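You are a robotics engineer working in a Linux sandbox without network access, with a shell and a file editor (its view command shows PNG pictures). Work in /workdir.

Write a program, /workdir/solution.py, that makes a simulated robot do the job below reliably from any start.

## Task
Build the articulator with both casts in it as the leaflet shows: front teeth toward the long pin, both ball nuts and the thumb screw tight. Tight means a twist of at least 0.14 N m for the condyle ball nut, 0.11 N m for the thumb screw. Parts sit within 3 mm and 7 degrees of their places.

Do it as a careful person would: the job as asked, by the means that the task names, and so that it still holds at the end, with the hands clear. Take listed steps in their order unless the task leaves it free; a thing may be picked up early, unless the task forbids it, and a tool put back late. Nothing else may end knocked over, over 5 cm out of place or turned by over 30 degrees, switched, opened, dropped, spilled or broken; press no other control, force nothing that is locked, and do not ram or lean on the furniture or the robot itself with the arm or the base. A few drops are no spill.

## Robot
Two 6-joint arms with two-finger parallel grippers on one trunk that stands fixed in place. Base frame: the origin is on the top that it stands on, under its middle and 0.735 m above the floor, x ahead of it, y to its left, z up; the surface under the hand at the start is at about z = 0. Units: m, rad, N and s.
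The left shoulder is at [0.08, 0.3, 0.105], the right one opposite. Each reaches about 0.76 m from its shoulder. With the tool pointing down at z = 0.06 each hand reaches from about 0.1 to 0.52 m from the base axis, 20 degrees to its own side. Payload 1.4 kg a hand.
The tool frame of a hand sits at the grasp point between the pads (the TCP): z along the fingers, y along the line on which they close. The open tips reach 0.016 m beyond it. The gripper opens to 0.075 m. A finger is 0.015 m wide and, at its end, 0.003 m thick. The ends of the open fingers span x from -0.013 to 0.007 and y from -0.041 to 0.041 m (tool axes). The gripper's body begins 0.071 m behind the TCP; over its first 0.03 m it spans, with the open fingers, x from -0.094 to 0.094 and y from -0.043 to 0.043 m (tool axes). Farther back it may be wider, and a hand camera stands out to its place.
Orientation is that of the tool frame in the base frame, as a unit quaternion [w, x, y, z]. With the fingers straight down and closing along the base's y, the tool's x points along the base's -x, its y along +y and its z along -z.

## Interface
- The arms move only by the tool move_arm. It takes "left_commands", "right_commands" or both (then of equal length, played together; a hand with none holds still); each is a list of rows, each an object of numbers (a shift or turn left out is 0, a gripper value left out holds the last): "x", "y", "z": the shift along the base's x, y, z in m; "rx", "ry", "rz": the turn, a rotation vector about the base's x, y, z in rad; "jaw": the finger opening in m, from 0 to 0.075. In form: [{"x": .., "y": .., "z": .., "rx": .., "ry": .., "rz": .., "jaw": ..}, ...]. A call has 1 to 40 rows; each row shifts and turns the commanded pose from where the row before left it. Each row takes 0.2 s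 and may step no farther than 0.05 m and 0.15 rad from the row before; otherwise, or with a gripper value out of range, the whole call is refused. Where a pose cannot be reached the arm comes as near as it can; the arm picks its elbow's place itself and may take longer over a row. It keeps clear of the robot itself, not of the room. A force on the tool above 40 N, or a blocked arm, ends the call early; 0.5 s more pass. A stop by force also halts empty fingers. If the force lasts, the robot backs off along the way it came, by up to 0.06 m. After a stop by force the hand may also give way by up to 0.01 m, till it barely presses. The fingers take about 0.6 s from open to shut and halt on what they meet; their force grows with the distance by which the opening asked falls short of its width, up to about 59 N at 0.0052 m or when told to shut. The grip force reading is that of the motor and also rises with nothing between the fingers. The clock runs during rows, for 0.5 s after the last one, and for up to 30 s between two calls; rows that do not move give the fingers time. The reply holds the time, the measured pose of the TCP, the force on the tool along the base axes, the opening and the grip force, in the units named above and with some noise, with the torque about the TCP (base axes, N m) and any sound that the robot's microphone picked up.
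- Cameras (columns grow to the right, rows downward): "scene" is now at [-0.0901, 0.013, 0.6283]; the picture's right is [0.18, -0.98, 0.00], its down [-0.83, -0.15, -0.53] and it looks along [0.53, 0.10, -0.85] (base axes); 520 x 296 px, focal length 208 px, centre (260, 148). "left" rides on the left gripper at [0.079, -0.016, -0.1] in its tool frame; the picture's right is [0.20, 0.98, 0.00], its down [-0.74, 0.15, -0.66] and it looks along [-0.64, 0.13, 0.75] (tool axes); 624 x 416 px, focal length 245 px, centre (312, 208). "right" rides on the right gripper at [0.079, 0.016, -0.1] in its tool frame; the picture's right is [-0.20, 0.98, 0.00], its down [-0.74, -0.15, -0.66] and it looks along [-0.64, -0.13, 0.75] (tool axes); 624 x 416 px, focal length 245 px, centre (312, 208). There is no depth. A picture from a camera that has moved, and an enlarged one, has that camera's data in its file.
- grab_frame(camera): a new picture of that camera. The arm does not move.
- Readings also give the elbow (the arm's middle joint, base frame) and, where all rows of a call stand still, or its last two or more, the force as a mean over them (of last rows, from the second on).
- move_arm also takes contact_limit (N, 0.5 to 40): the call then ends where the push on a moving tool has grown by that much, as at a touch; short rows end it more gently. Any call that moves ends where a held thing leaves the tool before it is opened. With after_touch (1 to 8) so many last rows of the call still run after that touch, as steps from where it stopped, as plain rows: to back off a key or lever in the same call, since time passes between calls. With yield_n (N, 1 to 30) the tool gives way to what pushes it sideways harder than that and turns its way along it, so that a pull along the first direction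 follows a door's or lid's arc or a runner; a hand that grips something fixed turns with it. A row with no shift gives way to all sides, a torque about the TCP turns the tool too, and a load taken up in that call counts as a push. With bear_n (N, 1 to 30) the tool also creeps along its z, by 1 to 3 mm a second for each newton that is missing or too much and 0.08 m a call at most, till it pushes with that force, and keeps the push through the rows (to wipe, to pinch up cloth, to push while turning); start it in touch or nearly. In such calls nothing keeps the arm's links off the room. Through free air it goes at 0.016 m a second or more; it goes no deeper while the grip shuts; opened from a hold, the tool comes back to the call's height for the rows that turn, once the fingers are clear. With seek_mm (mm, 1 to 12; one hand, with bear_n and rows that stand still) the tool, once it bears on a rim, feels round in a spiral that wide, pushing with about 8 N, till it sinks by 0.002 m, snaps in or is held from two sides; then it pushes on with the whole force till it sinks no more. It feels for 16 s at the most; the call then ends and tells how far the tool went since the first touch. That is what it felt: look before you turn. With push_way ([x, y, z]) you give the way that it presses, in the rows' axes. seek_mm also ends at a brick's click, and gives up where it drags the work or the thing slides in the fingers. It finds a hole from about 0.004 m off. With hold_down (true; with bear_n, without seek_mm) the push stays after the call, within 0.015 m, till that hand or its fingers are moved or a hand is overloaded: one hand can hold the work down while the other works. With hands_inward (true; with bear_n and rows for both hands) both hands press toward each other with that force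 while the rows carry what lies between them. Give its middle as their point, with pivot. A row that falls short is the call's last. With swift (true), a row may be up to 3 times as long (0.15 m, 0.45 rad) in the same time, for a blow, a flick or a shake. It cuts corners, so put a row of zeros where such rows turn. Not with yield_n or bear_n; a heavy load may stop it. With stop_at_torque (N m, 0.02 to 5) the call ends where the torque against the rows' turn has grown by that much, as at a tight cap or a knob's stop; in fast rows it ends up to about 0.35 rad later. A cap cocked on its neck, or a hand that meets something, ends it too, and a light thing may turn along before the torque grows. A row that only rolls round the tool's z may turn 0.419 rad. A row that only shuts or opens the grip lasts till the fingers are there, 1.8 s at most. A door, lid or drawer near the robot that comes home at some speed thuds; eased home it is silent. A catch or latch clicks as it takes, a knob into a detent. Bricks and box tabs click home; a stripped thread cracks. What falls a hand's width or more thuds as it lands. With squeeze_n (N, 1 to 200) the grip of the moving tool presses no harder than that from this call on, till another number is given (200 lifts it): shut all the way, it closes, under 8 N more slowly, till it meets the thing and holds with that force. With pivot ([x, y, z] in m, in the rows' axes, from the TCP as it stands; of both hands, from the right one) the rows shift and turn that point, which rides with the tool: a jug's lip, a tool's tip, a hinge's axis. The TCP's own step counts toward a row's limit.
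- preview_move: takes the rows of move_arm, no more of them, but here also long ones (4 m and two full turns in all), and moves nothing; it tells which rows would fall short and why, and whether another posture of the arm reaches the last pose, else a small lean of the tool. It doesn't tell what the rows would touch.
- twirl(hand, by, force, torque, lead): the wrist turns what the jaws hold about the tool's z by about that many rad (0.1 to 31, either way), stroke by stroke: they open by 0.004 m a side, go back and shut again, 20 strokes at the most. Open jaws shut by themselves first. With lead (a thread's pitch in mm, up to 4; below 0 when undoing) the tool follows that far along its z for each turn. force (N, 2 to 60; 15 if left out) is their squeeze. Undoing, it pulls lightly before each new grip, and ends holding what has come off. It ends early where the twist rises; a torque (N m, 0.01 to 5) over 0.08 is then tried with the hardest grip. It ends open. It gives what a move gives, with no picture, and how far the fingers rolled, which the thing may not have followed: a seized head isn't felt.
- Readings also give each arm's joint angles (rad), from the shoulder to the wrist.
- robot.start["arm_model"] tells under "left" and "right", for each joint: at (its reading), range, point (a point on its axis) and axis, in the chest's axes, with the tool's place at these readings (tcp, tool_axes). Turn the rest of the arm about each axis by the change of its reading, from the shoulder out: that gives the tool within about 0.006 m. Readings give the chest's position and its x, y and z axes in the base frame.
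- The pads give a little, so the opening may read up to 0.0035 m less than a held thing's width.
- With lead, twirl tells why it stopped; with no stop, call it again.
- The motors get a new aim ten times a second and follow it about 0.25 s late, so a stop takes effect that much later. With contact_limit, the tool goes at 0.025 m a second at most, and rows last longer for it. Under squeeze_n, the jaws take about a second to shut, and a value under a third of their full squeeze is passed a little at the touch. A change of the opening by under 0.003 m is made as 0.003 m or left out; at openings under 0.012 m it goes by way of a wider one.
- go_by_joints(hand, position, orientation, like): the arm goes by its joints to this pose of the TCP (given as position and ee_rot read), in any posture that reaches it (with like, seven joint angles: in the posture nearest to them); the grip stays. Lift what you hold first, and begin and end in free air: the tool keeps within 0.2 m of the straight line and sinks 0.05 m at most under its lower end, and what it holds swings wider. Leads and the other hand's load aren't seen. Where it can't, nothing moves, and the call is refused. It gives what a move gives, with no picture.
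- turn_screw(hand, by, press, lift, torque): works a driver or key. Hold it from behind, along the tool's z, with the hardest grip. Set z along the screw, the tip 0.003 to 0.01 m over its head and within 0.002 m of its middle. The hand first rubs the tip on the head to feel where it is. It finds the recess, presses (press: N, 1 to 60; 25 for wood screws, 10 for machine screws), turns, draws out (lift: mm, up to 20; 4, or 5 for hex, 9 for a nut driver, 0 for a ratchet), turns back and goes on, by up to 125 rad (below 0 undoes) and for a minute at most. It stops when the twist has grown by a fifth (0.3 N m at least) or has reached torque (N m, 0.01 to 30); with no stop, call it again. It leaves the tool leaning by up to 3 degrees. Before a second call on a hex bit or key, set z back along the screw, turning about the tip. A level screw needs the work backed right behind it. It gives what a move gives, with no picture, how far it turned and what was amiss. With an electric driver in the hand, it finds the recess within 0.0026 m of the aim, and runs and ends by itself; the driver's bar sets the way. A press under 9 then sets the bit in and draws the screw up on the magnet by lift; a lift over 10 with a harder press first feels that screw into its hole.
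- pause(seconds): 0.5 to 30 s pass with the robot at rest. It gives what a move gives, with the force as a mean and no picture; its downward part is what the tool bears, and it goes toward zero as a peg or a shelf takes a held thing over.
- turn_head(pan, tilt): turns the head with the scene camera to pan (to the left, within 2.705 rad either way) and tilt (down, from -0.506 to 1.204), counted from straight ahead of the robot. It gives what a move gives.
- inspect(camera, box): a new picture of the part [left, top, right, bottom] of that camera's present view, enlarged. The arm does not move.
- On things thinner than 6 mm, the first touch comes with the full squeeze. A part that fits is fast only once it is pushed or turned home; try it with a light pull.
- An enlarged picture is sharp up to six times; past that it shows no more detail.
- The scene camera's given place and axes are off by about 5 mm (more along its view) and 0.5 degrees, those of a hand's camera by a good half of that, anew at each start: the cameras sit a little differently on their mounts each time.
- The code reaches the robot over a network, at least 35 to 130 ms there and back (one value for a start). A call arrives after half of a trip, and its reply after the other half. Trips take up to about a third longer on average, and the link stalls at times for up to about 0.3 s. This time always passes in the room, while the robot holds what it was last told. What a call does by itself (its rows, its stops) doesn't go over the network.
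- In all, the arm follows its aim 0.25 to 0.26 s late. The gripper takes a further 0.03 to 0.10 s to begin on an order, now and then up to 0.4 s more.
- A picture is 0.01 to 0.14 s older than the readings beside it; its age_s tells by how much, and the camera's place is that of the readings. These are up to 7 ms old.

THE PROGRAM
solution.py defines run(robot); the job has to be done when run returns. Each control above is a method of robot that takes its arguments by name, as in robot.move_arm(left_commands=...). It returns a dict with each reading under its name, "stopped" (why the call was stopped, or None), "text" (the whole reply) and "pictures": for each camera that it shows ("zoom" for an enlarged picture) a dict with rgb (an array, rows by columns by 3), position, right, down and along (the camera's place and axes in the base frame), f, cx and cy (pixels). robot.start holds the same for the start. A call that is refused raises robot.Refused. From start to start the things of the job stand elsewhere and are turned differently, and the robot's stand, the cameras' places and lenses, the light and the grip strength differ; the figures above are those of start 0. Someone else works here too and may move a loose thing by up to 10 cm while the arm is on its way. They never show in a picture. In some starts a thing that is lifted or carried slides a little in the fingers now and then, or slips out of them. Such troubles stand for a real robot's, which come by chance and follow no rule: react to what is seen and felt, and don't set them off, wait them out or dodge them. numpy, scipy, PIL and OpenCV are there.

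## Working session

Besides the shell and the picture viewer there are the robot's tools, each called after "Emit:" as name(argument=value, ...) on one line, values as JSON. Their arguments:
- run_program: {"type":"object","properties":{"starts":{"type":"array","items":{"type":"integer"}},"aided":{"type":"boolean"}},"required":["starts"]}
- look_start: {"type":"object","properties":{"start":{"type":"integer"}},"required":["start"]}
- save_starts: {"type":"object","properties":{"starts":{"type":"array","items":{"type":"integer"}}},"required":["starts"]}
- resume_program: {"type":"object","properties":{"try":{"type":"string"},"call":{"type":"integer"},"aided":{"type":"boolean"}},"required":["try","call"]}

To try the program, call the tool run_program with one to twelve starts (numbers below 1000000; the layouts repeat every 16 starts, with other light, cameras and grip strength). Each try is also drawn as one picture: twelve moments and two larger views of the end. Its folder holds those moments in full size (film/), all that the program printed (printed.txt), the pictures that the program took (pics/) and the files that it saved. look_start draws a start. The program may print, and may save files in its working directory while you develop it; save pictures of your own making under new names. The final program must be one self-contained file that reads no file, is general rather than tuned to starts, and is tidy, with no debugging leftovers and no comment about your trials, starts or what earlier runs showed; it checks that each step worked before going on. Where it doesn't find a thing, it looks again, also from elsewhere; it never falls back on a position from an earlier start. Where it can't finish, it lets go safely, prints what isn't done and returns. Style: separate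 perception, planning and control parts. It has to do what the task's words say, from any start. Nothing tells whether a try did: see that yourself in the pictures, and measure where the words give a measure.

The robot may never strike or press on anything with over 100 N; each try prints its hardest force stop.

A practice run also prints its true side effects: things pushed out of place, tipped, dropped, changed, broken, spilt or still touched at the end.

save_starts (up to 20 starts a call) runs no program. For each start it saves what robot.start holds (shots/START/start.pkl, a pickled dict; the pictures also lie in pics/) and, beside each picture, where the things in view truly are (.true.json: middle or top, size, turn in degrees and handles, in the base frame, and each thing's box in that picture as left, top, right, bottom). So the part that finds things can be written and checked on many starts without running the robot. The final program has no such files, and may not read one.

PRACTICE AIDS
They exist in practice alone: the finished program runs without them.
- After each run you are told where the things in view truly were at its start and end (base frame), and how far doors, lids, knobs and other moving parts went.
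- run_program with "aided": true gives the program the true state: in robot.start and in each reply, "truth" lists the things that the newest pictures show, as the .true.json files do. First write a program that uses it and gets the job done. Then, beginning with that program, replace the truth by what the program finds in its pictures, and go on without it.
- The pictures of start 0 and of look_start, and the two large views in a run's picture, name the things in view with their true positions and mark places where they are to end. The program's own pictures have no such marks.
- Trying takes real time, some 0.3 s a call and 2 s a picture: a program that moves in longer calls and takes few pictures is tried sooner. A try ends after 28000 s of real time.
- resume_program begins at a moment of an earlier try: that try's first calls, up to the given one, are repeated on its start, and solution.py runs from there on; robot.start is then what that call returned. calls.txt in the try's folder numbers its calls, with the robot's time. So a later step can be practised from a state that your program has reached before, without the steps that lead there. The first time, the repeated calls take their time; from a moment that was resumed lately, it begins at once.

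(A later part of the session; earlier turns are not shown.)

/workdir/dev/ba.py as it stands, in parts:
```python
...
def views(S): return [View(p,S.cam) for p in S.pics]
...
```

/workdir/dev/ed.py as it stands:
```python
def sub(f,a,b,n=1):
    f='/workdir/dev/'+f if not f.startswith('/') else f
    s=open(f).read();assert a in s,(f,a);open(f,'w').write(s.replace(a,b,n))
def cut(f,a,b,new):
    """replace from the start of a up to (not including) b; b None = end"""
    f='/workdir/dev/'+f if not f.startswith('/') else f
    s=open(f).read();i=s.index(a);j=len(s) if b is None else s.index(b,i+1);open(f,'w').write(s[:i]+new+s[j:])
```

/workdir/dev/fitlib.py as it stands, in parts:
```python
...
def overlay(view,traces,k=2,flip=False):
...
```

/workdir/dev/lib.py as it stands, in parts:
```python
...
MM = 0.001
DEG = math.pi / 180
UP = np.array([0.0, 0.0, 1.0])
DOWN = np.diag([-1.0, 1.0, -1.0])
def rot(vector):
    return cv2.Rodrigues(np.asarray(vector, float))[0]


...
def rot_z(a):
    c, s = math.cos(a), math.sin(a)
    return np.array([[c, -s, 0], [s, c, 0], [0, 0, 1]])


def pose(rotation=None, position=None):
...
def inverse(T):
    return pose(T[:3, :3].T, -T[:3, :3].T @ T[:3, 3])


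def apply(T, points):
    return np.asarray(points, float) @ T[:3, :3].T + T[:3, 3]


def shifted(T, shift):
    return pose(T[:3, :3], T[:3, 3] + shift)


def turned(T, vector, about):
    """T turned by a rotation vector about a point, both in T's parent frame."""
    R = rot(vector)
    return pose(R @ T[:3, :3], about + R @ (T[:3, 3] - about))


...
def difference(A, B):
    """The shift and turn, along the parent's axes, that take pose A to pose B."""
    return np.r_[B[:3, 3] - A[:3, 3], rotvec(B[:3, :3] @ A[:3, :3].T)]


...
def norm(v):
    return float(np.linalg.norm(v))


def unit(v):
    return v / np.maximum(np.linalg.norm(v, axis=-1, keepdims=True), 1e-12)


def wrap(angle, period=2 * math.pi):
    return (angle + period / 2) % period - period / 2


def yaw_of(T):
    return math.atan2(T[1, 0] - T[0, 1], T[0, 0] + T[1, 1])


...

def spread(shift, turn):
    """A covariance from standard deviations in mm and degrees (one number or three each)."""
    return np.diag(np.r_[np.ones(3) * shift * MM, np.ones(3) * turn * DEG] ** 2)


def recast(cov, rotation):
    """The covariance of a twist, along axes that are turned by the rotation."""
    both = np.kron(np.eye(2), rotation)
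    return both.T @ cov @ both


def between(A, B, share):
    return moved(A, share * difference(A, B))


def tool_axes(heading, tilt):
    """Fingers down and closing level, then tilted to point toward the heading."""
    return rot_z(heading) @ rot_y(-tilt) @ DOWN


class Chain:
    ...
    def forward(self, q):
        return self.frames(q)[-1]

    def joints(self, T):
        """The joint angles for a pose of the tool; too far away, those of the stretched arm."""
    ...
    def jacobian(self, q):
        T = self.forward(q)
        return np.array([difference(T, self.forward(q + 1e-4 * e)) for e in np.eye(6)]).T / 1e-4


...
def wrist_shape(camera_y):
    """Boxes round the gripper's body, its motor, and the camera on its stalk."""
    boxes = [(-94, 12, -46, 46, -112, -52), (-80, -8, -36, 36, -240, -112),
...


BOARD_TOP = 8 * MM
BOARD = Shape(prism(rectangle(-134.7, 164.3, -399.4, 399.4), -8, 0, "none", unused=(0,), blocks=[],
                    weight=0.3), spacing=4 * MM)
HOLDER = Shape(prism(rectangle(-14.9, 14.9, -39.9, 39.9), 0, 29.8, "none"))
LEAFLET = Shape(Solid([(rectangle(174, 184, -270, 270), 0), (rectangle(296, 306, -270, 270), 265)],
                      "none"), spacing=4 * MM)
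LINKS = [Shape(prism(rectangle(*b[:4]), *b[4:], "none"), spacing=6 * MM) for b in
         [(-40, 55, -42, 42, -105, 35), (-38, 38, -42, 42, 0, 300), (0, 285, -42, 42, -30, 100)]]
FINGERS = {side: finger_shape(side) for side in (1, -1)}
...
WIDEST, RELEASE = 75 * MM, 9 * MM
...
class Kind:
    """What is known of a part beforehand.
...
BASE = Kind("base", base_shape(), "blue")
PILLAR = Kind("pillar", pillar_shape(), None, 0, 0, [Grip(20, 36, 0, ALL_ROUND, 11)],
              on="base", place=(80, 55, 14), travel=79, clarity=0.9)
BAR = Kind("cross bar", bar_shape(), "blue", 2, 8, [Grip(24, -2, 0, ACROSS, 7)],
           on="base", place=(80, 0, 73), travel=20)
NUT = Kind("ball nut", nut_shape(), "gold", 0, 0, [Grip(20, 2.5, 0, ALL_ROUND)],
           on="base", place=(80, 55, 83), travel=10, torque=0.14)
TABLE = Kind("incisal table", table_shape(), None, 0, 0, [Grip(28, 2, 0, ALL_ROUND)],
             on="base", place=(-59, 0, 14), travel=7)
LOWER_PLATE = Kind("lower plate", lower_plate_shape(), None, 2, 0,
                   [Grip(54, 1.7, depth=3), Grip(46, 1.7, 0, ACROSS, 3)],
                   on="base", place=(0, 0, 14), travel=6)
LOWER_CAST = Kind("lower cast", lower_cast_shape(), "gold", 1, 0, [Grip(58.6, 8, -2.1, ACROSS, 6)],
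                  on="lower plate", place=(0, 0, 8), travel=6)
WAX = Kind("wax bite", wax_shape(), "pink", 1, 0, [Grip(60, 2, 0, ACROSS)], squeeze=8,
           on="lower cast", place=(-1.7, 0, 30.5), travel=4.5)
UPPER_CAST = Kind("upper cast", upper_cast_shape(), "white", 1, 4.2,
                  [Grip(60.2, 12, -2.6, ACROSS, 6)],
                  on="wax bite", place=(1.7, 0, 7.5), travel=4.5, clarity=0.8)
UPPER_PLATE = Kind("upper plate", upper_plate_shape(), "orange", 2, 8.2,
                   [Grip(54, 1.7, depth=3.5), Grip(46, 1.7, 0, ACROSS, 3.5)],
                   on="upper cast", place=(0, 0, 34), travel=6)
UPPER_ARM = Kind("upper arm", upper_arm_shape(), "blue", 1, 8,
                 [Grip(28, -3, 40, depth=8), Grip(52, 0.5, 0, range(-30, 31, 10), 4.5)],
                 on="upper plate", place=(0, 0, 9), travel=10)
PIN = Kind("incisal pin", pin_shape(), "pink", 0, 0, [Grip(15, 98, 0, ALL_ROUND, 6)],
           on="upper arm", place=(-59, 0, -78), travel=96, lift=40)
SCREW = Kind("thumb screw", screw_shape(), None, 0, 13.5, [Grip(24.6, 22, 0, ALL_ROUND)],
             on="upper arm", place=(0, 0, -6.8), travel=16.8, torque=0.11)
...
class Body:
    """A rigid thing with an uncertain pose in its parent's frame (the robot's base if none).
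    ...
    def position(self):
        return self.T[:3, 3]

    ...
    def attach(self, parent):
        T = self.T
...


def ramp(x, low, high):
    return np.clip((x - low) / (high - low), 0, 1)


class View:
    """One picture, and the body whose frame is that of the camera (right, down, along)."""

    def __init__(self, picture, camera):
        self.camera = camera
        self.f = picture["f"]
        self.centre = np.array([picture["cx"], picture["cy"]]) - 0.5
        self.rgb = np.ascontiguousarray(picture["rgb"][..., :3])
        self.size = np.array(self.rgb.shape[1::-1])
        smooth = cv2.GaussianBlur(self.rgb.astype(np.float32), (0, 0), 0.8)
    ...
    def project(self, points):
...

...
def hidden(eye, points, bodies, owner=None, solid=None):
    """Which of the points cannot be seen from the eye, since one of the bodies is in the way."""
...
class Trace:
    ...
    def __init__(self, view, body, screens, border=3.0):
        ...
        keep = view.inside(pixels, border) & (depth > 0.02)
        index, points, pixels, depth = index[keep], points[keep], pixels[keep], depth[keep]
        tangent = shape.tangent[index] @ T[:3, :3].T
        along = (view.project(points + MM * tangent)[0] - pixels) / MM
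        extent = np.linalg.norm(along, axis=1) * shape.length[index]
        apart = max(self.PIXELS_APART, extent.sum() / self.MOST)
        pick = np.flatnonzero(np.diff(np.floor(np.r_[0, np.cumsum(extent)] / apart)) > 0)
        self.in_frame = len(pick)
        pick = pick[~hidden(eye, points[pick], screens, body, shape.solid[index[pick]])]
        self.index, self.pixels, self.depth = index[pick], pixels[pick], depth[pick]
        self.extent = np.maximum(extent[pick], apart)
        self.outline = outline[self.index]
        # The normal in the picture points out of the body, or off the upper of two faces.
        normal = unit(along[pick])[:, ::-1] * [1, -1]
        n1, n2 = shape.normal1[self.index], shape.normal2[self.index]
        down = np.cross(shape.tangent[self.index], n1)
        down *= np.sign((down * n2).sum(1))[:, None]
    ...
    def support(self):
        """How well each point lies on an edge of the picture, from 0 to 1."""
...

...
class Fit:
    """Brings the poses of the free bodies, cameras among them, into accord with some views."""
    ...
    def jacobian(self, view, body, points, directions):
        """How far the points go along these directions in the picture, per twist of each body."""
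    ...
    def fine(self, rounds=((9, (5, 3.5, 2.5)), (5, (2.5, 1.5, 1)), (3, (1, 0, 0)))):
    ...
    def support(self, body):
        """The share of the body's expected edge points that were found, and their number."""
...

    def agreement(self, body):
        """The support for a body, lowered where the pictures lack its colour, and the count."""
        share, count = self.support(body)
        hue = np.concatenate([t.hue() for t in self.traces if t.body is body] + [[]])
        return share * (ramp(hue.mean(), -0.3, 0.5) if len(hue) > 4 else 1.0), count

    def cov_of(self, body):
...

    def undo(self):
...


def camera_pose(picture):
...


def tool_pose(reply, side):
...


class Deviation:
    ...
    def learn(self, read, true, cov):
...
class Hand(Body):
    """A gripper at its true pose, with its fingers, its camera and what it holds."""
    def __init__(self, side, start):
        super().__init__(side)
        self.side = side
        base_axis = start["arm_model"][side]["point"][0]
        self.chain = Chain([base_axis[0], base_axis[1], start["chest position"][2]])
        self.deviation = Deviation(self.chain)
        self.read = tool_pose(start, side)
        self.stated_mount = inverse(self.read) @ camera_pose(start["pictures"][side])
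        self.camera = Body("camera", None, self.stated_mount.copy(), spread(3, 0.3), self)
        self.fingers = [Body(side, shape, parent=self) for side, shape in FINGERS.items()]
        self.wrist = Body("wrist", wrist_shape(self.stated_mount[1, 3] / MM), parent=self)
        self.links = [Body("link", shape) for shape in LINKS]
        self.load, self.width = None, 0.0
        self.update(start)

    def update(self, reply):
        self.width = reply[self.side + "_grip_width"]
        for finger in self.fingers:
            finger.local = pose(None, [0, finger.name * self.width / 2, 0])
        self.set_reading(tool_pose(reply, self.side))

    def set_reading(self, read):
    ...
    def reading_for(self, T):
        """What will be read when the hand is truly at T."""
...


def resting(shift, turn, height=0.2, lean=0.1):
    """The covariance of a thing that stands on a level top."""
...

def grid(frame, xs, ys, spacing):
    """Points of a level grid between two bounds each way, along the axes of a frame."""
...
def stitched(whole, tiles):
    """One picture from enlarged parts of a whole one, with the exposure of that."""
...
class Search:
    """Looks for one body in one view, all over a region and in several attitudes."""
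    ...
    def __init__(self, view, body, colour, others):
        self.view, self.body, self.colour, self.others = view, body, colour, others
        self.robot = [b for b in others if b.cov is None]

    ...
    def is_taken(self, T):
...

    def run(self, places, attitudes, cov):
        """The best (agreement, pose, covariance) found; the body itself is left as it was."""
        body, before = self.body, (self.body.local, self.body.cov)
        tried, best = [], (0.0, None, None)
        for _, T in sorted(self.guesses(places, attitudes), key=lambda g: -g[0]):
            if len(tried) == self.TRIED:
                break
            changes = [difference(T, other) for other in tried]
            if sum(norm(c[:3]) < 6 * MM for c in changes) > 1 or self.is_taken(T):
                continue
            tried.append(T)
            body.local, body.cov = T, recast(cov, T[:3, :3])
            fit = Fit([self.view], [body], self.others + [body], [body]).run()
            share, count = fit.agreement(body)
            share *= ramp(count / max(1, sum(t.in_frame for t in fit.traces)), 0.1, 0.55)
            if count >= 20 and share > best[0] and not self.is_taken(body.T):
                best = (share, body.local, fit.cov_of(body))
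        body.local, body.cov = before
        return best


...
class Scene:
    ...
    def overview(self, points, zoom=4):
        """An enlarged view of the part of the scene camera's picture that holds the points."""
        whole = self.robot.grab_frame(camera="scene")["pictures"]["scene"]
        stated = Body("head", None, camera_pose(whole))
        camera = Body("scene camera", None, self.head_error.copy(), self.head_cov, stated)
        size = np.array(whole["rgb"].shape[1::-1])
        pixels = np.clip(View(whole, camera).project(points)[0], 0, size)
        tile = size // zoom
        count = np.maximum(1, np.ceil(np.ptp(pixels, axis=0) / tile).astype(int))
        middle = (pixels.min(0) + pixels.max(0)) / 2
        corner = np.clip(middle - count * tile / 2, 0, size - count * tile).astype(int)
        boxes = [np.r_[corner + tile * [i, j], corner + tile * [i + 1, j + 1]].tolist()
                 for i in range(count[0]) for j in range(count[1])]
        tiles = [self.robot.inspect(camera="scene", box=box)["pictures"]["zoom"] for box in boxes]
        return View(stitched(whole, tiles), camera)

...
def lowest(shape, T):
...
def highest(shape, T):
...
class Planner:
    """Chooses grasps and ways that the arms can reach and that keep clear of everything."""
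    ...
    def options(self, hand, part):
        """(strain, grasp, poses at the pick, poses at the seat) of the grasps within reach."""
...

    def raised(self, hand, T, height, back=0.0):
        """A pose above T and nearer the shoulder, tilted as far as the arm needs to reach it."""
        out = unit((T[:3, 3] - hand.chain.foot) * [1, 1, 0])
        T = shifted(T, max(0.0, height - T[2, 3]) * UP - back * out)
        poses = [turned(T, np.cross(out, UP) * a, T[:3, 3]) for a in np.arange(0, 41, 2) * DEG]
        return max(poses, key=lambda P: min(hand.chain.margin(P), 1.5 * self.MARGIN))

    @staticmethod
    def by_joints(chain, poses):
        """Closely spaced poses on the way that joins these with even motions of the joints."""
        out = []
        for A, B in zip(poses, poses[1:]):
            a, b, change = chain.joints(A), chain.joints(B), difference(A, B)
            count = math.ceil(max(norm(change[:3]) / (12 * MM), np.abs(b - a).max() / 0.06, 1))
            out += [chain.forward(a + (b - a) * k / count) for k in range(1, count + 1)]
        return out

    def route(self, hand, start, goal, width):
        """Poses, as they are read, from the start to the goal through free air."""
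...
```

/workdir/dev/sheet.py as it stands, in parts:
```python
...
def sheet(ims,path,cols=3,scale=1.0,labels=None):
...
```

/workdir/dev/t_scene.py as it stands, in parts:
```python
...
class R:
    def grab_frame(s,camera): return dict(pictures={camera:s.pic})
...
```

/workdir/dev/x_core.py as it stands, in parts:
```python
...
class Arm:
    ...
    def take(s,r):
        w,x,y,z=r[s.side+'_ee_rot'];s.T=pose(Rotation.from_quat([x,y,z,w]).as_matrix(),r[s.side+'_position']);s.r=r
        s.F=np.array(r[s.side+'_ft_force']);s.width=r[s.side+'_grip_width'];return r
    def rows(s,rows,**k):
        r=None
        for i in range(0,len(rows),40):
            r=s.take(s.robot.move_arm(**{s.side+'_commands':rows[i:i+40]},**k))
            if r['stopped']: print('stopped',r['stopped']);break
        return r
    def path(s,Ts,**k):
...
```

```bash
cd /workdir/dev; python3 - <<'E'
from ed import *
sub('src/a_geometry.py','def spread(','''def upright(T):
    return pose(rot_z(yaw_of(T)), T[:3, 3])


def spread(''')
sub('src/d_tracker.py','''def ramp(''','''class Camera(Body):
    """A body whose axes are a picture's right, down and along.  Its housing hides nothing."""

    def __init__(self, local, cov, parent, housing=()):
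        super().__init__("camera", None, local, cov, parent)
        self.housing = housing


def ramp(''')
sub('src/d_tracker.py','"""One picture, and the body whose frame is that of the camera (right, down, along)."""','"""One picture, and the camera that took it."""')
sub('src/d_tracker.py','''        pick = pick[~hidden(''','''        screens = [b for b in screens if b not in view.camera.housing] if len(pick) else []
        pick = pick[~hidden(''')
cut('src/e_hand.py','        self.camera = Body(','        self.fingers =','')
sub('src/e_hand.py','''        self.load, self.width = None''','''        self.camera = Camera(self.stated_mount.copy(), spread(3, 0.3), self,
                             [self.wrist] + self.links)
        self.load, self.width = None''')
sub('src/f_search.py','self.robot = [b for b in others if b.cov is None]','self.robot = [b for b in others if b.cov is None and b not in view.camera.housing]')
cut('src/f_search.py','    def run(self, places',None,'''    def run(self, places, attitudes, cov):
        """The (agreement, pose, covariance) found, best first; the body is left as it was."""
        body, before = self.body, (self.body.local, self.body.cov)
        tried, found = [], []
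        for _, T in sorted(self.guesses(places, attitudes), key=lambda g: -g[0]):
            if len(tried) == self.TRIED:
                break
            if sum(norm((T - other)[:3, 3]) < 6 * MM for other in tried) > 1 or self.is_taken(T):
                continue
            tried.append(T)
            body.local, body.cov = T, recast(cov, T[:3, :3])
            fit = Fit([self.view], [body], self.others + [body], [body]).run()
            share, count = fit.agreement(body)
            share *= ramp(count / max(1, sum(t.in_frame for t in fit.traces)), 0.1, 0.55)
            if count >= 20 and not self.is_taken(body.T):
                found.append((share, body.local, fit.cov_of(body)))
        body.local, body.cov = before
        return sorted(found, key=lambda f: -f[0])
''')
E
cat > src/g_scene.py <<'E'


class Unfinished(Exception):
    """The job cannot go on."""


class Part(Body):
    """One part of the kit.  `pose_known` tells whether the latest clear view showed it there."""

    def __init__(self, kind, side=1):
        super().__init__(kind.name, kind.shape)
        self.kind = kind
        self.place = kind.place * [1, side, 1]
        self.pose_known = self.fitted = False

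    def cloud(self):
        return apply(self.T, self.shape.cloud)

    def doubt(self, cov):
        """Allows for a change of the pose, given along the base's axes."""
        self.cov = self.cov + recast(cov, self.T[:3, :3])


class Scene:
    """Where the parts and the hands are, as the cameras tell."""

    FOUND, CONFIRMED, MISSED = 0.78, 0.6, 0.42
    WORK_AREA = ((0.1, 0.6), (-0.42, 0.68))
    BOARD_AREA = ((-0.125, 0.155), (-0.385, 0.385))

    def __init__(self, robot, hands):
        self.robot, self.hands = robot, hands
        self.board = Body("board", BOARD)
        self.leaflet = Body("leaflet", LEAFLET, parent=self.board)
        self.holder = Part(Kind("holder", HOLDER, None, 2))
        self.base = Part(BASE)
        self.parts = [Part(kind, side) for kind, side in (
            (PILLAR, -1), (PILLAR, 1), (BAR, 1), (NUT, -1), (NUT, 1), (TABLE, 1), (LOWER_PLATE, 1),
            (LOWER_CAST, 1), (WAX, 1), (UPPER_CAST, 1), (UPPER_PLATE, 1), (UPPER_ARM, 1), (PIN, 1),
            (SCREW, 1))]
        self.head = Camera(np.eye(4), spread(5, 0.5), Body("head"))
        self.whole = None

    def named(self, name):
        return next(p for p in [self.base] + self.parts if p.name == name)

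    def things(self):
        return [p for p in [self.base, self.holder] + self.parts if p.pose_known]

    def other(self, hand):
        return next(h for h in self.hands if h is not hand)

    def seat(self, part):
        """Where a part is to sit: upright on the one under it, as that has been seen."""
        return upright(self.named(part.kind.on).T) @ pose(None, part.place)

    def robot_parts(self):
        return [b for hand in self.hands for b in hand.fingers + [hand.wrist] + hand.links]

    def close_up(self, name, view, points, most=5.0):
        """An enlarged view of that part of a camera's picture which holds the points."""
        pixels = np.clip(view.project(points)[0], 0, view.size)
        zoom = np.clip((view.size / (np.ptp(pixels, axis=0) + 16)).min(), 1.5, most)
        half = view.size / zoom / 2
        middle = np.clip((pixels.min(0) + pixels.max(0)) / 2, half, view.size - half)
        box = np.r_[middle - half, middle + half].round().astype(int).tolist()
        return View(self.robot.inspect(camera=name, box=box)["pictures"]["zoom"], view.camera)

    # ---- finding things

    def overview(self, points, zoom=4):
        """A view by the scene camera of the region round the points, stitched from enlargements."""
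        whole = self.robot.grab_frame(camera="scene")["pictures"]["scene"]
        self.head.parent.local = camera_pose(whole)
        self.whole = View(whole, self.head)
        size = self.whole.size
        pixels = np.clip(self.whole.project(points)[0], 0, size)
        tile = size // zoom
        count = np.maximum(1, np.ceil(np.ptp(pixels, axis=0) / tile).astype(int))
        middle = (pixels.min(0) + pixels.max(0)) / 2
        corner = np.clip(middle - count * tile / 2, 0, size - count * tile).astype(int)
        boxes = [np.r_[corner + tile * [i, j], corner + tile * [i + 1, j + 1]].tolist()
                 for i in range(count[0]) for j in range(count[1])]
        tiles = [self.robot.inspect(camera="scene", box=box)["pictures"]["zoom"] for box in boxes]
        return View(stitched(whole, tiles), self.head)

    def search(self, view, part, places, attitudes, cov):
        """Looks for a part at these places; a hand's camera checks likely matches from close up."""
        others = [p for p in self.things() if p is not part] + self.robot_parts()
        found = Search(view, part, part.kind.colour, others).run(places, attitudes, cov)
        before, checked = (part.local, part.cov), []
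        for share, part.local, part.cov in found[:3]:
            if view.camera is not self.head and share > self.MISSED:
                if any(norm(part.position - p) < 3 * MM for p in checked):
                    continue
                checked.append(part.position)
                close = self.close_up(view.camera.parent.side, view, part.cloud(), 3.5)
                part.doubt(resting(1, 2))
                share = Fit([close], [part], others + [part], [part]).run().agreement(part)[0]
            if share >= self.FOUND * part.kind.clarity:
                part.doubt(resting(1, 0.5))
                part.pose_known = True
                return True
        part.local, part.cov = before
        return False

    def find_board(self, view):
        """Finds the base, the board that it stands on, and how the scene camera truly sits."""
        base, board = self.base, self.board
        places = grid(np.eye(4), *self.WORK_AREA, Search.SPACING)
        for first, last in ((-21, 22), (25, 339)):
            attitudes = [pose(rot_z(a * DEG), BOARD_TOP * UP) for a in range(first, last, 7)]
            if self.search(view, base, places, attitudes, resting(4, 4, 5, 0.5)):
                break
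        else:
            return False
        base.local = pose(rot_z(yaw_of(base.T)), np.r_[base.position[:2], BOARD_TOP])
        base.cov = resting(5, 2, 0.05, 0.01)
        Fit([view], [base], [base], [base, self.head]).run()
        board.local, board.cov = base.local.copy(), resting(8, 2, 0.05, 0.01)
        fit = Fit([view], [base, board], [base] + self.robot_parts(), [base, board, self.head]).run()
        self.head.cov = spread(0.7, 0.08)
        base.cov, board.cov = resting(0.5, 0.2), resting(0.3, 0.05, 0.05, 0.01)
        return fit.support(board)[0] > 0.5

    def find_kit(self, view):
        """Looks all over the board for the parts that have not been found yet."""
        places = grid(self.board.T, *self.BOARD_AREA, Search.SPACING)
        standing = [p for p in self.parts if p.kind not in (PIN, SCREW)]
        for part in sorted([self.holder] + standing, key=lambda p: p.kind.colour is None):
            if not part.pose_known:
                attitude = pose(rot_z(yaw_of(self.board.T)), (BOARD_TOP + part.kind.raised) * UP)
                self.search(view, part, places, [attitude], resting(3, 4))
        if self.holder.pose_known:
            sockets = apply(self.holder.T, [[0, 25 * MM, 0], [0, -25 * MM, 0]])
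            for part in self.parts:
                if part not in standing and not part.pose_known:
                    self.try_sockets(view, part, sockets)

    def try_sockets(self, view, part, sockets):
        """Tries a part that waits in the holder in each of its holes."""
        others = self.things() + self.robot_parts()
        tries = []
        for socket in sockets:
            part.local = pose(self.board.T[:3, :3], socket + part.kind.raised * UP)
            part.cov = resting(1.5, 0.1, 0.4, 1.5)
            fit = Fit([view], [part], others + [part], [part]).run()
            tries.append((fit.agreement(part)[0], part.local, fit.cov_of(part)))
        share, part.local, cov = max(tries, key=lambda t: t[0])
        part.cov, part.pose_known = cov + resting(1, 0.1, 0.2, 0.7), share >= self.CONFIRMED

    # ---- keeping track

    def calibrate(self, hand, picture):
        """Finds how a hand's camera sits on its mount, from a picture of its own fingers."""
        fit = Fit([View(picture, hand.camera)], hand.fingers, hand.fingers, [hand.camera]).run()
        if min(fit.support(f)[0] for f in hand.fingers) < self.CONFIRMED:
            fit.undo()

    def anchoring(self, fit, hand):
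        """How well the things that the hand doesn't hold agree with the pictures, all in all."""
        share, count = np.array([fit.support(t) for t in self.things() + [self.board]
                                 if t is not hand.load]).T
        count[-1] *= 0.3
        return share @ count / (count.sum() + 25)

    def locate(self, hand, view):
        """Fits the hand and all in its view; where that fails, again from other first guesses."""
        things, best = self.things(), (-1.0, None, None)
        values, ways = np.linalg.eigh(hand.cov[3:, 3:])
        guesses = [np.zeros(3)] + [side * 1.3 * math.sqrt(v) * w for v, w in zip(values, ways.T)
                                   for side in (1, -1) if v > (0.7 * DEG) ** 2]
        for guess in guesses:
            fit = Fit([view], things + [self.board], things + self.robot_parts(),
                      [hand, self.board, self.head] + things)
            hand.local = hand.local @ pose(rot(guess))
            score = self.anchoring(fit.run(), hand)
            best = max(best, (score, fit, [b.local for b in fit.free]), key=lambda b: b[0])
            fit.undo()
            if score > 0.68:
                break
        _, fit, poses = best
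        for body, local in zip(fit.free, poses):
            body.local = local
        return fit

    def look(self, hand, detail=None, overhead=False):
        """Brings the hand and all that its camera shows up to date.

        Of the points given as `detail` an enlarged picture is taken too, and with `overhead`
        one more by the scene camera, which sees them from another side.
        """
        picture = self.robot.grab_frame(camera=hand.side)["pictures"][hand.side]
        hand.set_reading(camera_pose(picture) @ inverse(hand.stated_mount))
        view = View(picture, hand.camera)
        fit = self.locate(hand, view)
        if detail is not None:
            points = detail()
            fit.views.append(self.close_up(hand.side, view, points, 4.0))
            if overhead:
                fit.views.append(self.close_up("scene", self.whole, points, 6.0))
            fit.fine()
        self.take_in(fit, hand)
        return fit

    def take_in(self, fit, hand):
        """Keeps what a fit has shown clearly, and takes back the rest."""
        fit.trusted = self.anchoring(fit, hand) > 0.5
        fit.verdicts = {thing: fit.support(thing) for thing in self.things()}
        for body, (before, _) in zip(fit.free, fit.prior):
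            share, count = fit.verdicts.get(body, (1.0, math.inf))
            if not ((fit.trusted or body is hand.load) and share > self.MISSED and count >= 12):
                body.local = before
            elif body is hand:
                body.cov = fit.cov_of(body)
            elif body in fit.verdicts:
                body.cov = fit.cov_of(body)
                body.doubt(resting(0.15, 0.08, 0.03, 0.02))
        if fit.trusted:
            hand.deviation.learn(hand.read, hand.T, recast(hand.cov, hand.T[:3, :3].T))
E
cat > src/i_arm.py <<'E'


# =============================================================================================
# Control
# =============================================================================================

def near(change, across, along, angle):
    """Whether a difference of poses is within so many mm level and upright, and degrees."""
    return (norm(change[:2]) <= across * MM and abs(change[2]) <= along * MM
            and norm(change[3:]) <= angle * DEG)


class Arm:
    """Moves one hand.  `aim` is the pose that would be read if the joints had no friction."""

    AXES = ("x", "y", "z", "rx", "ry", "rz")
    STRIDE, TURN = 35 * MM, 0.14
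    SHAKE = np.array([2, 2, 2, 4, 4, 4]) * 1e-3
    FADING = (6, -5, 4, -3, 2, -1, 0, 0, 0)

    def __init__(self, robot, hand, planner):
        self.robot, self.hand, self.planner = robot, hand, planner
        self.aim = hand.read
        self.reply = None

    def take(self, reply):
        self.reply = reply
        for hand in self.planner.scene.hands:
            hand.update(reply)

    def send(self, rows, **options):
        """Plays rows; tells whether all of them were carried out."""
        for first in range(0, len(rows), 40):
            options[self.hand.side + "_commands"] = rows[first:first + 40]
            self.take(self.robot.move_arm(**options))
            if self.reply["stopped"]:
                break
        if self.reply["stopped"] or not near(difference(self.aim, self.hand.read), 15, 20, 6):
            self.aim = self.hand.read
            return False
        return True

    def follow(self, reads, jaw=None, **options):
        """Goes through poses that are given as they will be read."""
        rows = []
        for T in reads:
            change = difference(self.aim, T)
            count = math.ceil(max(norm(change[:3]) / self.STRIDE, norm(change[3:]) / self.TURN, 1))
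            rows += [dict(zip(self.AXES, (change / count).tolist())) for _ in range(count)]
            self.aim = T
        if jaw is not None:
            rows[0]["jaw"] = float(jaw)
        return self.send(rows, **options)

    def line(self, read, stride=8 * MM):
        change = difference(self.aim, read)
        count = math.ceil(max(norm(change[:3]) / stride, norm(change[3:]) / 0.06, 1))
        return [between(self.aim, read, k / count) for k in range(1, count + 1)]

    def shaking(self, read):
        """A fading tremble of all the joints, which frees them from their friction."""
        chain = self.hand.chain
        q = chain.joints(read)
        J = chain.jacobian(q)[:3]
        swing = min((self.SHAKE * s for s in itertools.product((1, -1), repeat=6)),
                    key=lambda s: norm(J @ s))
        return [chain.forward(q + size * swing) for size in self.FADING]

    def grip(self, opening, **options):
        return self.send([{"jaw": float(opening)}, {}], **options)

    def move(self, T, stride=8 * MM):
        """Goes straight to a true pose."""
        read = self.hand.reading_for(T)
        return self.follow(self.line(read, stride) + [read])

    def settle(self, T, across, along, angle, tries=3):
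        """Goes straight to a true pose in free air, and comes to rest within these bounds of it."""
        for _ in range(tries):
            read = self.hand.reading_for(T)
            if not self.follow(self.line(read) + self.shaking(read)):
                return False
            self.aim = between(self.aim, self.hand.read, 0.6)
            if near(difference(self.hand.T, T), across, along, angle):
                return True
        return False

    def travel(self, read, jaw=None):
        """Goes round what is in the way, to a pose given as it will be read."""
        hand = self.hand
        for _ in range(3):
            way = self.planner.route(hand, hand.read, read, max(hand.width, jaw or 0.0))
            if self.follow(way[:2] + way[3:-3:2] + way[2:][-3:] + [read], jaw):
                return
        raise Unfinished(f"the {hand.side} arm doesn't get to where it is needed")
E
cat > src/j_job.py <<'E'


# =============================================================================================
# The job
# =============================================================================================

class Job:
    PARK = {"left": (1.15, 0.1, 1.55, 1.2, 0, 0), "right": (-0.5, 0.1, 1.55, 1.2, 0, 0)}

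    def __init__(self, robot):
        self.robot = robot
        hands = [Hand(side, robot.start) for side in ("left", "right")]
        self.scene = Scene(robot, hands)
        self.planner = Planner(self.scene)
        self.arms = {hand: Arm(robot, hand, self.planner) for hand in hands}

    def park(self, hand):
        goal = hand.chain.forward(self.PARK[hand.side])
        if not near(difference(hand.read, goal), 20, 20, 8):
            self.arms[hand].travel(goal)

    def look_at(self, hand, point):
        self.arms[hand].travel(self.planner.lookout(hand, point), WIDEST)
        return self.scene.look(hand)

    def survey(self):
        scene = self.scene
        for hand, arm in self.arms.items():
            scene.calibrate(hand, self.robot.start["pictures"][hand.side])
            way = [hand.read, self.planner.raised(hand, hand.read, 0.19, 20 * MM),
                   hand.chain.forward(self.PARK[hand.side])]
            arm.follow(self.planner.by_joints(hand.chain, way)[::-2][::-1])
        self.robot.turn_head(pan=0.2, tilt=1.0)
        view = scene.overview(grid(np.eye(4), *scene.WORK_AREA, 0.2))
        if not scene.find_board(view):
            raise Unfinished("the base was not found")
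        scene.find_kit(view)
        left, right = scene.hands
        for hand, places in ((right, (-0.12, -0.28)), (left, (0.05, 0.2, 0.33))):
            for y in places:
                fit = self.look_at(hand, apply(scene.board.T, [-0.02, y, 0]))
                if fit.trusted and len(scene.things()) < len(scene.parts) + 2:
                    scene.find_kit(fit.views[0])
            if hand is right:
                self.park(hand)

    def pick(self, part):
        scene = self.scene
        grasp = self.planner.grasp(part)
        hand, arm = grasp.hand, self.arms[grasp.hand]
        self.park(scene.other(hand))

        def goal():
            return upright(part.T) @ grasp.hold

        height = highest(part.shape, part.T) + 22 * MM - lowest(FINGERS[1], goal())
        above = self.planner.raised(hand, hand.reading_for(goal()), goal()[2, 3] + height)
        arm.travel(above, grasp.opening)
        scene.look(hand, part.cloud)
        arm.move(shifted(goal(), (height - 15 * MM) * UP))
        for lift in (4, 0, 0):
            arm.settle(shifted(goal(), lift * MM * UP), 1.0, 0.8 + lift, 0.7)
            scene.look(hand, part.cloud)
            if near(difference(hand.T, goal()), 1.2, 1.0, 1.0):
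                break
        arm.grip(0.0, squeeze_n=part.kind.squeeze)
        scene.take_up(hand, part, grasp.grip)
        arm.move(shifted(hand.T, part.kind.lift * UP))
        scene.look(hand, part.cloud)
        return grasp

    def place(self, part, grasp):
        scene, hand, arm = self.scene, grasp.hand, self.arms[grasp.hand]
        travel = part.kind.travel

        def goal(height):
            seat = shifted(scene.seat(part) @ pose(rot_z(grasp.turn)), height * UP)
            return seat @ inverse(part.local)

        def height():
            return part.position[2] - scene.seat(part)[2, 3]

        def joint():
            low = apply(part.T, part.shape.cloud[part.shape.cloud[:, 2] < 40 * MM])
            return np.r_[low, low - 20 * MM * UP]

        def look():
            part.cov = part.cov + recast(spread([0.5, 0.1, 0.5], [0.2, 0.8, 0.2]), part.local[:3, :3])
            scene.base.doubt(resting(0.5, 0.3, 0.01, 0.01))
            return scene.look(hand, joint, overhead=True)

        arm.travel(hand.reading_for(goal(travel + Planner.ARRIVAL)))
        look()
        for attempt in range(4):
            for _ in range(4):
                arm.settle(goal(travel + 2.5 * MM), 0.5, 1.0, 0.5)
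                look()
                if near(difference(hand.T, goal(travel + 2.5 * MM)), 0.6, 1.5, 0.8):
                    break
            arm.move(shifted(hand.T, -7.5 * MM * UP), 3 * MM)
            if height() > travel - 2.5 * MM:
                arm.follow(arm.shaking(arm.aim))
            look()
            if height() < travel - 2 * MM:
                break
            arm.move(shifted(hand.T, 4 * MM * UP))
        else:
            raise Unfinished(f"the {part.name} doesn't go on")
        while height() > 12 * MM:
            read = hand.reading_for(goal(max(5 * MM, height() - 25 * MM)))
            before = height()
            arm.follow(arm.line(read, 5 * MM) + arm.shaking(read))
            look()
            if height() > before - 3 * MM:
                raise Unfinished(f"the {part.name} jams")
        read = hand.reading_for(shifted(hand.T, -(height() + 2 * MM) * UP))
        arm.follow(arm.line(read, 3 * MM) + arm.shaking(read))
        look()
        self.release(part, grasp)

    def release(self, part, grasp):
        scene, hand, arm = self.scene, grasp.hand, self.arms[grasp.hand]
        arm.follow([hand.read])
        arm.grip(min(WIDEST, grasp.grip.width + RELEASE))
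        scene.put_down(hand, part)
        top = max(highest(t.shape, t.T) for t in (part, scene.base if part.kind is PILLAR else part))
        arm.move(shifted(hand.T, (top + 8 * MM - lowest(FINGERS[1], hand.T)) * UP))
        scene.look(hand, part.cloud, overhead=True)
        part.fitted = True


def run(robot):
    job = Job(robot)
    job.survey()
E
python3 - <<'E'
from ed import *
sub('src/h_plan.py','''    @staticmethod
    def by_joints''','''    def lookout(self, hand, point):
        """A pose from which the hand's camera has a wide view round a point of the board."""
        out = (point - hand.chain.foot) * [1, 1, 0]
        place = hand.chain.foot * [1, 1, 0] + unit(out) * np.clip(norm(out) - 0.1, 0.16, 0.4)
        return self.raised(hand, pose(tool_axes(math.atan2(out[1], out[0]), 0), place), 0.18)

    @staticmethod
    def by_joints''')
s=open('src/g_scene.py').read()+'''
    def take_up(self, hand, part, grip):
        """The closing fingers have centred the part between them and squared it to their pads."""
        T = inverse(hand.T) @ part.T
        pinch = apply(T, [grip.x, 0, grip.z + grip.depth])
        ways = [T[:3, :3] @ rot_z(a)[:, 1] for a in grip.headings]
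        square = np.cross(max(ways, key=lambda w: w[1]), [0, 1, 0])
        part.parent, hand.load = hand, part
        part.local = shifted(turned(T, square, pinch), [0, -pinch[1], 0])
        part.cov = recast(spread([0.7, 0.5, 0.7], [0.7, 1.0, 0.7]), part.local[:3, :3])

    def put_down(self, hand, part):
        """A part that is let go on the articulator moves with its base from then on."""
        hand.load = None
        part.attach(self.base)
        if part.kind.turns != 1:
            turn = yaw_of(part.local) - wrap(yaw_of(part.local), math.pi if part.kind.turns else 1e-9)
            part.local = part.local @ pose(rot_z(-turn))
        part.cov = spread(1.0, 1.0)
'''
open('src/g_scene.py','w').write(s)
E
cat > harness.py <<'E'
"""dev only: logs, overlays and checkpoints round the real program"""
import pickle,os,time,io,sys,types,traceback,functools
import lib
from lib import *
from fitlib import overlay
from sheet import sheet
np.set_printoptions(precision=1,suppress=True,linewidth=200)
U=np.array([1e3]*3+[57.3]*3)
class G: n=0;log=None;job=None;looks=0;clock=0;truth=None;keep=False
def log(*a):
    if G.log is None: G.log=open('log.txt','a')
    print(f'{G.n:4d} {G.clock:6.1f}',*a,file=G.log,flush=True)
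KNOWN=('clock','left_','right_','chest','head pan')
class Spy:
    def __init__(s,robot): s._r=robot;s.start=robot.start;s.Refused=robot.Refused
    def __getattr__(s,name):
        f=getattr(s._r,name)
        def call(**k):
            r=f(**k);G.n+=1;G.clock=r.get('clock',G.clock);G.truth=r.get('truth',G.truth);G.last=r
            if name not in('grab_frame','inspect'):
                side=k.get('hand') or('right' if 'right_commands' in k and 'left_commands' not in k else 'left')
                extra=[l for l in r['text'].splitlines() if not l.startswith(KNOWN)]
                o={a:(len(b) if a.endswith('commands') else b) for a,b in k.items()}
                lag=''
                if G.job:
                    arm=next(a for h,a in G.job.arms.items() if h.side==side);lag=difference(arm.aim,tool_pose(r,side))*U
                log('   ',name,*[f'{a[0] if a.endswith("commands") else a}={b}' for a,b in o.items()],'lag',lag,'F',r.get(side+'_mean force',r[side+'_ft_force']),'Tz',r[side+'_ft_torque'][2],'w',round(r[side+'_grip_width']*1e3,1),r[side+'_grip_force'],r['stopped'] or '',' | '.join(extra)[:400])
            return r
        return call
def consts():
    d={}
    for k,v in vars(lib).items():
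        if isinstance(v,Kind):
            d[k]=v;d[k+'.shape']=v.shape
            for i,g in enumerate(v.grips): d[f'{k}.g{i}']=g
        elif isinstance(v,Shape): d[k]=v
    for i,s in enumerate(LINKS): d[f'L{i}']=s
    for i,s in FINGERS.items(): d[f'F{i}']=s
    for y in(-16,16): d[f'W{y}']=WR[y]
    return d
WR={y:wrist_shape(y) for y in(-16,16)}
def dump(obj,path):
    ids={id(v):k for k,v in consts().items()}
    for h in G.job.scene.hands: ids[id(h.wrist.shape)]='W-16' if h.side=='left' else 'W16'
    class P(pickle.Pickler):
        def persistent_id(s,o): return 'robot' if o is G.job.robot else ids.get(id(o))
        def reducer_override(s,o):
            if isinstance(o,View): return View,(dict(f=o.f,cx=o.centre[0]+.5,cy=o.centre[1]+.5,rgb=o.rgb),o.camera)
            return NotImplemented
    with open(path,'wb') as f: P(f).dump(obj)
def load(path,robot=None):
    c=consts()
    class Un(pickle.Unpickler):
        def persistent_load(s,k): return robot if k=='robot' else c[k]
    return Un(open(path,'rb')).load()
def checkpoint(tag,*extra):
    os.makedirs('ck',exist_ok=True);dump((G.job,G.n,extra),f'ck/{G.n:04d}.pkl');log('== checkpoint',tag)
def rel(part):
    S=G.job.scene;seat=S.seat(part);d=difference(seat,part.T);R=seat[:3,:3]
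    lean=np.cross(UP,part.T[:3,2])@R
    return np.r_[d[:3]@R*1e3,lean[:2]*57.3,wrap(yaw_of(part.T)-yaw_of(seat),math.pi)*57.3 if part.kind.turns else 0]
def install():
    take=Scene.take_in
    def take_in(S,fit,hand):
        G.looks+=1;pred=fit.prior[0][0];os.makedirs('ov',exist_ok=True)
        ims=[overlay(v,fit.traces,1,v.camera is not S.head) for v in fit.views];sheet(ims,f'ov/{G.n:04d}.jpg',len(ims))
        l0=hand.load.local if hand.load is None else None if False else None
        anch=S.anchoring(fit,hand);i=fit.free.index(hand.load) if hand.load else None
        take(S,fit,hand)
        low={b.name:(round(s,2),c) for b,(s,c) in fit.verdicts.items() if c>25 and s<.62}
        t=''
        if hand.load:
            p=hand.load;d=difference(fit.prior[i][0],p.local)*U
            t=f'load {fit.verdicts[p][0]:.2f}/{fit.verdicts[p][1]} moved {d}'+(f' seat {rel(p)}' if norm(rel(p)[:2])<40 else '')
        log('  look',hand.side[0],len(fit.views),f'{anch:.2f}',difference(pred,hand.T)*U,t,low or '','base',difference(S.board.T,S.base.T)[[0,1,5]]*U[[0,1,5]])
    src=None
    def safe(S,fit,hand):
        G.looks+=1;pred=fit.prior[0][0];os.makedirs('ov',exist_ok=True)
        ims=[overlay(v,fit.traces,1,v.camera is not S.head) for v in fit.views];sheet(ims,f'ov/{G.n:04d}.jpg',len(ims))
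        anch=S.anchoring(fit,hand);i=fit.free.index(hand.load) if hand.load in fit.free else None
        take(S,fit,hand)
        low={b.name:(round(s,2),c) for b,(s,c) in fit.verdicts.items() if c>25 and s<.62};t=''
        if i is not None:
            p=hand.load;d=difference(fit.prior[i][0],p.local)*U
            t=f'load {fit.verdicts[p][0]:.2f}/{fit.verdicts[p][1]} moved {d}'+(f' seat {rel(p)}' if norm(rel(p)[:2])<40 else '')
        log('  look',hand.side[0],len(fit.views),f'{anch:.2f}',difference(pred,hand.T)*U,t,low or '','base',difference(S.board.T,S.base.T)[[0,1,5]]*U[[0,1,5]])
    Scene.take_in=safe
    def wrapm(name):
        f=getattr(Job,name)
        @functools.wraps(f)
        def g(J,*a,**k):
            tag=name+' '+' '.join(x.name for x in a if isinstance(x,Part))
            checkpoint(tag,*a)
            r=f(J,*a,**k)
            for x in a:
                if isinstance(x,Part) and x.parent is J.scene.base: log('== after',tag,rel(x))
                break
            return r
        setattr(Job,name,g)
    for n in('pick','place','release','tighten'):
        if hasattr(Job,n): wrapm(n)
    pg=Planner.grasp
    def grasp(P,part,*a,**k):
        g=pg(P,part,*a,**k)
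        if g: log('  grasp',g.hand.side,f'tilt {math.acos(-g.hold[2,2])/DEG:.0f} heading {yaw_of(part.T@g.hold@pose(DOWN))/DEG:.0f} turn {g.turn/DEG:.0f} width {g.grip.width*1e3:.0f}')
        return g
    Planner.grasp=grasp
def begin(robot,ck=None):
    install();spy=Spy(robot)
    if ck is None: G.job=Job(spy);return G.job,()
    job,G.n,extra=load(ck,spy);G.job=job;return job,extra
E
python3 - <<'E'
from ed import *
cut('harness.py',"    def take_in(S,fit,hand):","    def safe(","")
E
cat > ../solution.py <<'E'
import sys; sys.path.insert(0,'/workdir/dev')
from harness import *
def run(robot):
    J,_=begin(robot);J.survey();S=J.scene
    print([p.name for p in S.parts if not p.pose_known])
    for p in S.parts[:3]:
        g=J.pick(p);J.place(p,g)
    checkpoint('end')
E
python3 build.py; python3 -c "import harness"
```

```text
(no output)
```

Emit:
run_program(starts=[0])

```text
start 0: the program ran to its end; ended at 263 s after 219 calls; force stops 0; side effects: none; picture: runs/011_start0/film.png
truly, at the start (base frame, m): pillar middle [0.317, 0.446, 0.038], turned -96.0 degrees; pillar middle [0.311, 0.391, 0.038], turned -96.0 degrees; cross bar middle [0.494, 0.353, 0.021], turned -96.0 degrees; incisal table middle [0.246, -0.17, 0.014], turned -96.0 degrees; lower mounting plate middle [0.305, 0.321, 0.015], turned -96.0 degrees; lower cast middle [0.383, 0.223, 0.025], turned -96.0 degrees; wax bite middle [0.473, 0.215, 0.014], turned -96.0 degrees; upper cast middle [0.288, 0.222, 0.029], turned -96.0 degrees; upper mounting plate middle [0.468, -0.087, 0.021], turned -96.0 degrees; upper arm middle [0.378, -0.239, 0.025], turned -96.0 degrees; incisal pin middle [0.236, -0.281, 0.064], turned -96.0 degrees; condyle ball nut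 middle [0.405, 0.422, 0.023], turned -96.0 degrees; condyle ball nut middle [0.4, 0.367, 0.023], turned -96.0 degrees; thumb screw middle [0.24, -0.23, 0.038], turned -96.0 degrees; articulator base middle [0.361, 0.074, 0.055], turned -96.0 degrees; articulator work board middle [0.366, 0.074, 0.019], turned -96.0 degrees
truly, at the end (base frame, m): pillar middle [0.425, 0.012, 0.052], turned -152.0 degrees; pillar middle [0.436, 0.122, 0.052], turned -134.0 degrees; cross bar middle [0.43, 0.068, 0.086], turned 85.0 degrees; incisal table middle [0.246, -0.17, 0.014], turned -96.0 degrees; lower mounting plate middle [0.305, 0.321, 0.015], turned -96.0 degrees; lower cast middle [0.383, 0.223, 0.025], turned -96.0 degrees; wax bite middle [0.473, 0.215, 0.014], turned -96.0 degrees; upper cast middle [0.288, 0.222, 0.029], turned -96.0 degrees; upper mounting plate middle [0.468, -0.087, 0.021], turned -96.0 degrees; upper arm middle [0.378, -0.239, 0.025], turned -96.0 degrees; incisal pin middle [0.236, -0.281, 0.064], turned -96.0 degrees; thumb screw middle [0.24, -0.23, 0.038], turned -96.0 degrees; articulator base middle [0.361, 0.074, 0.055], turned -96.0 degrees; articulator work board middle [0.366, 0.074, 0.019], turned -96.0 degrees; leaflet middle [0.635, 0.067, 0.133], turned -96.0 degrees
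[]
```

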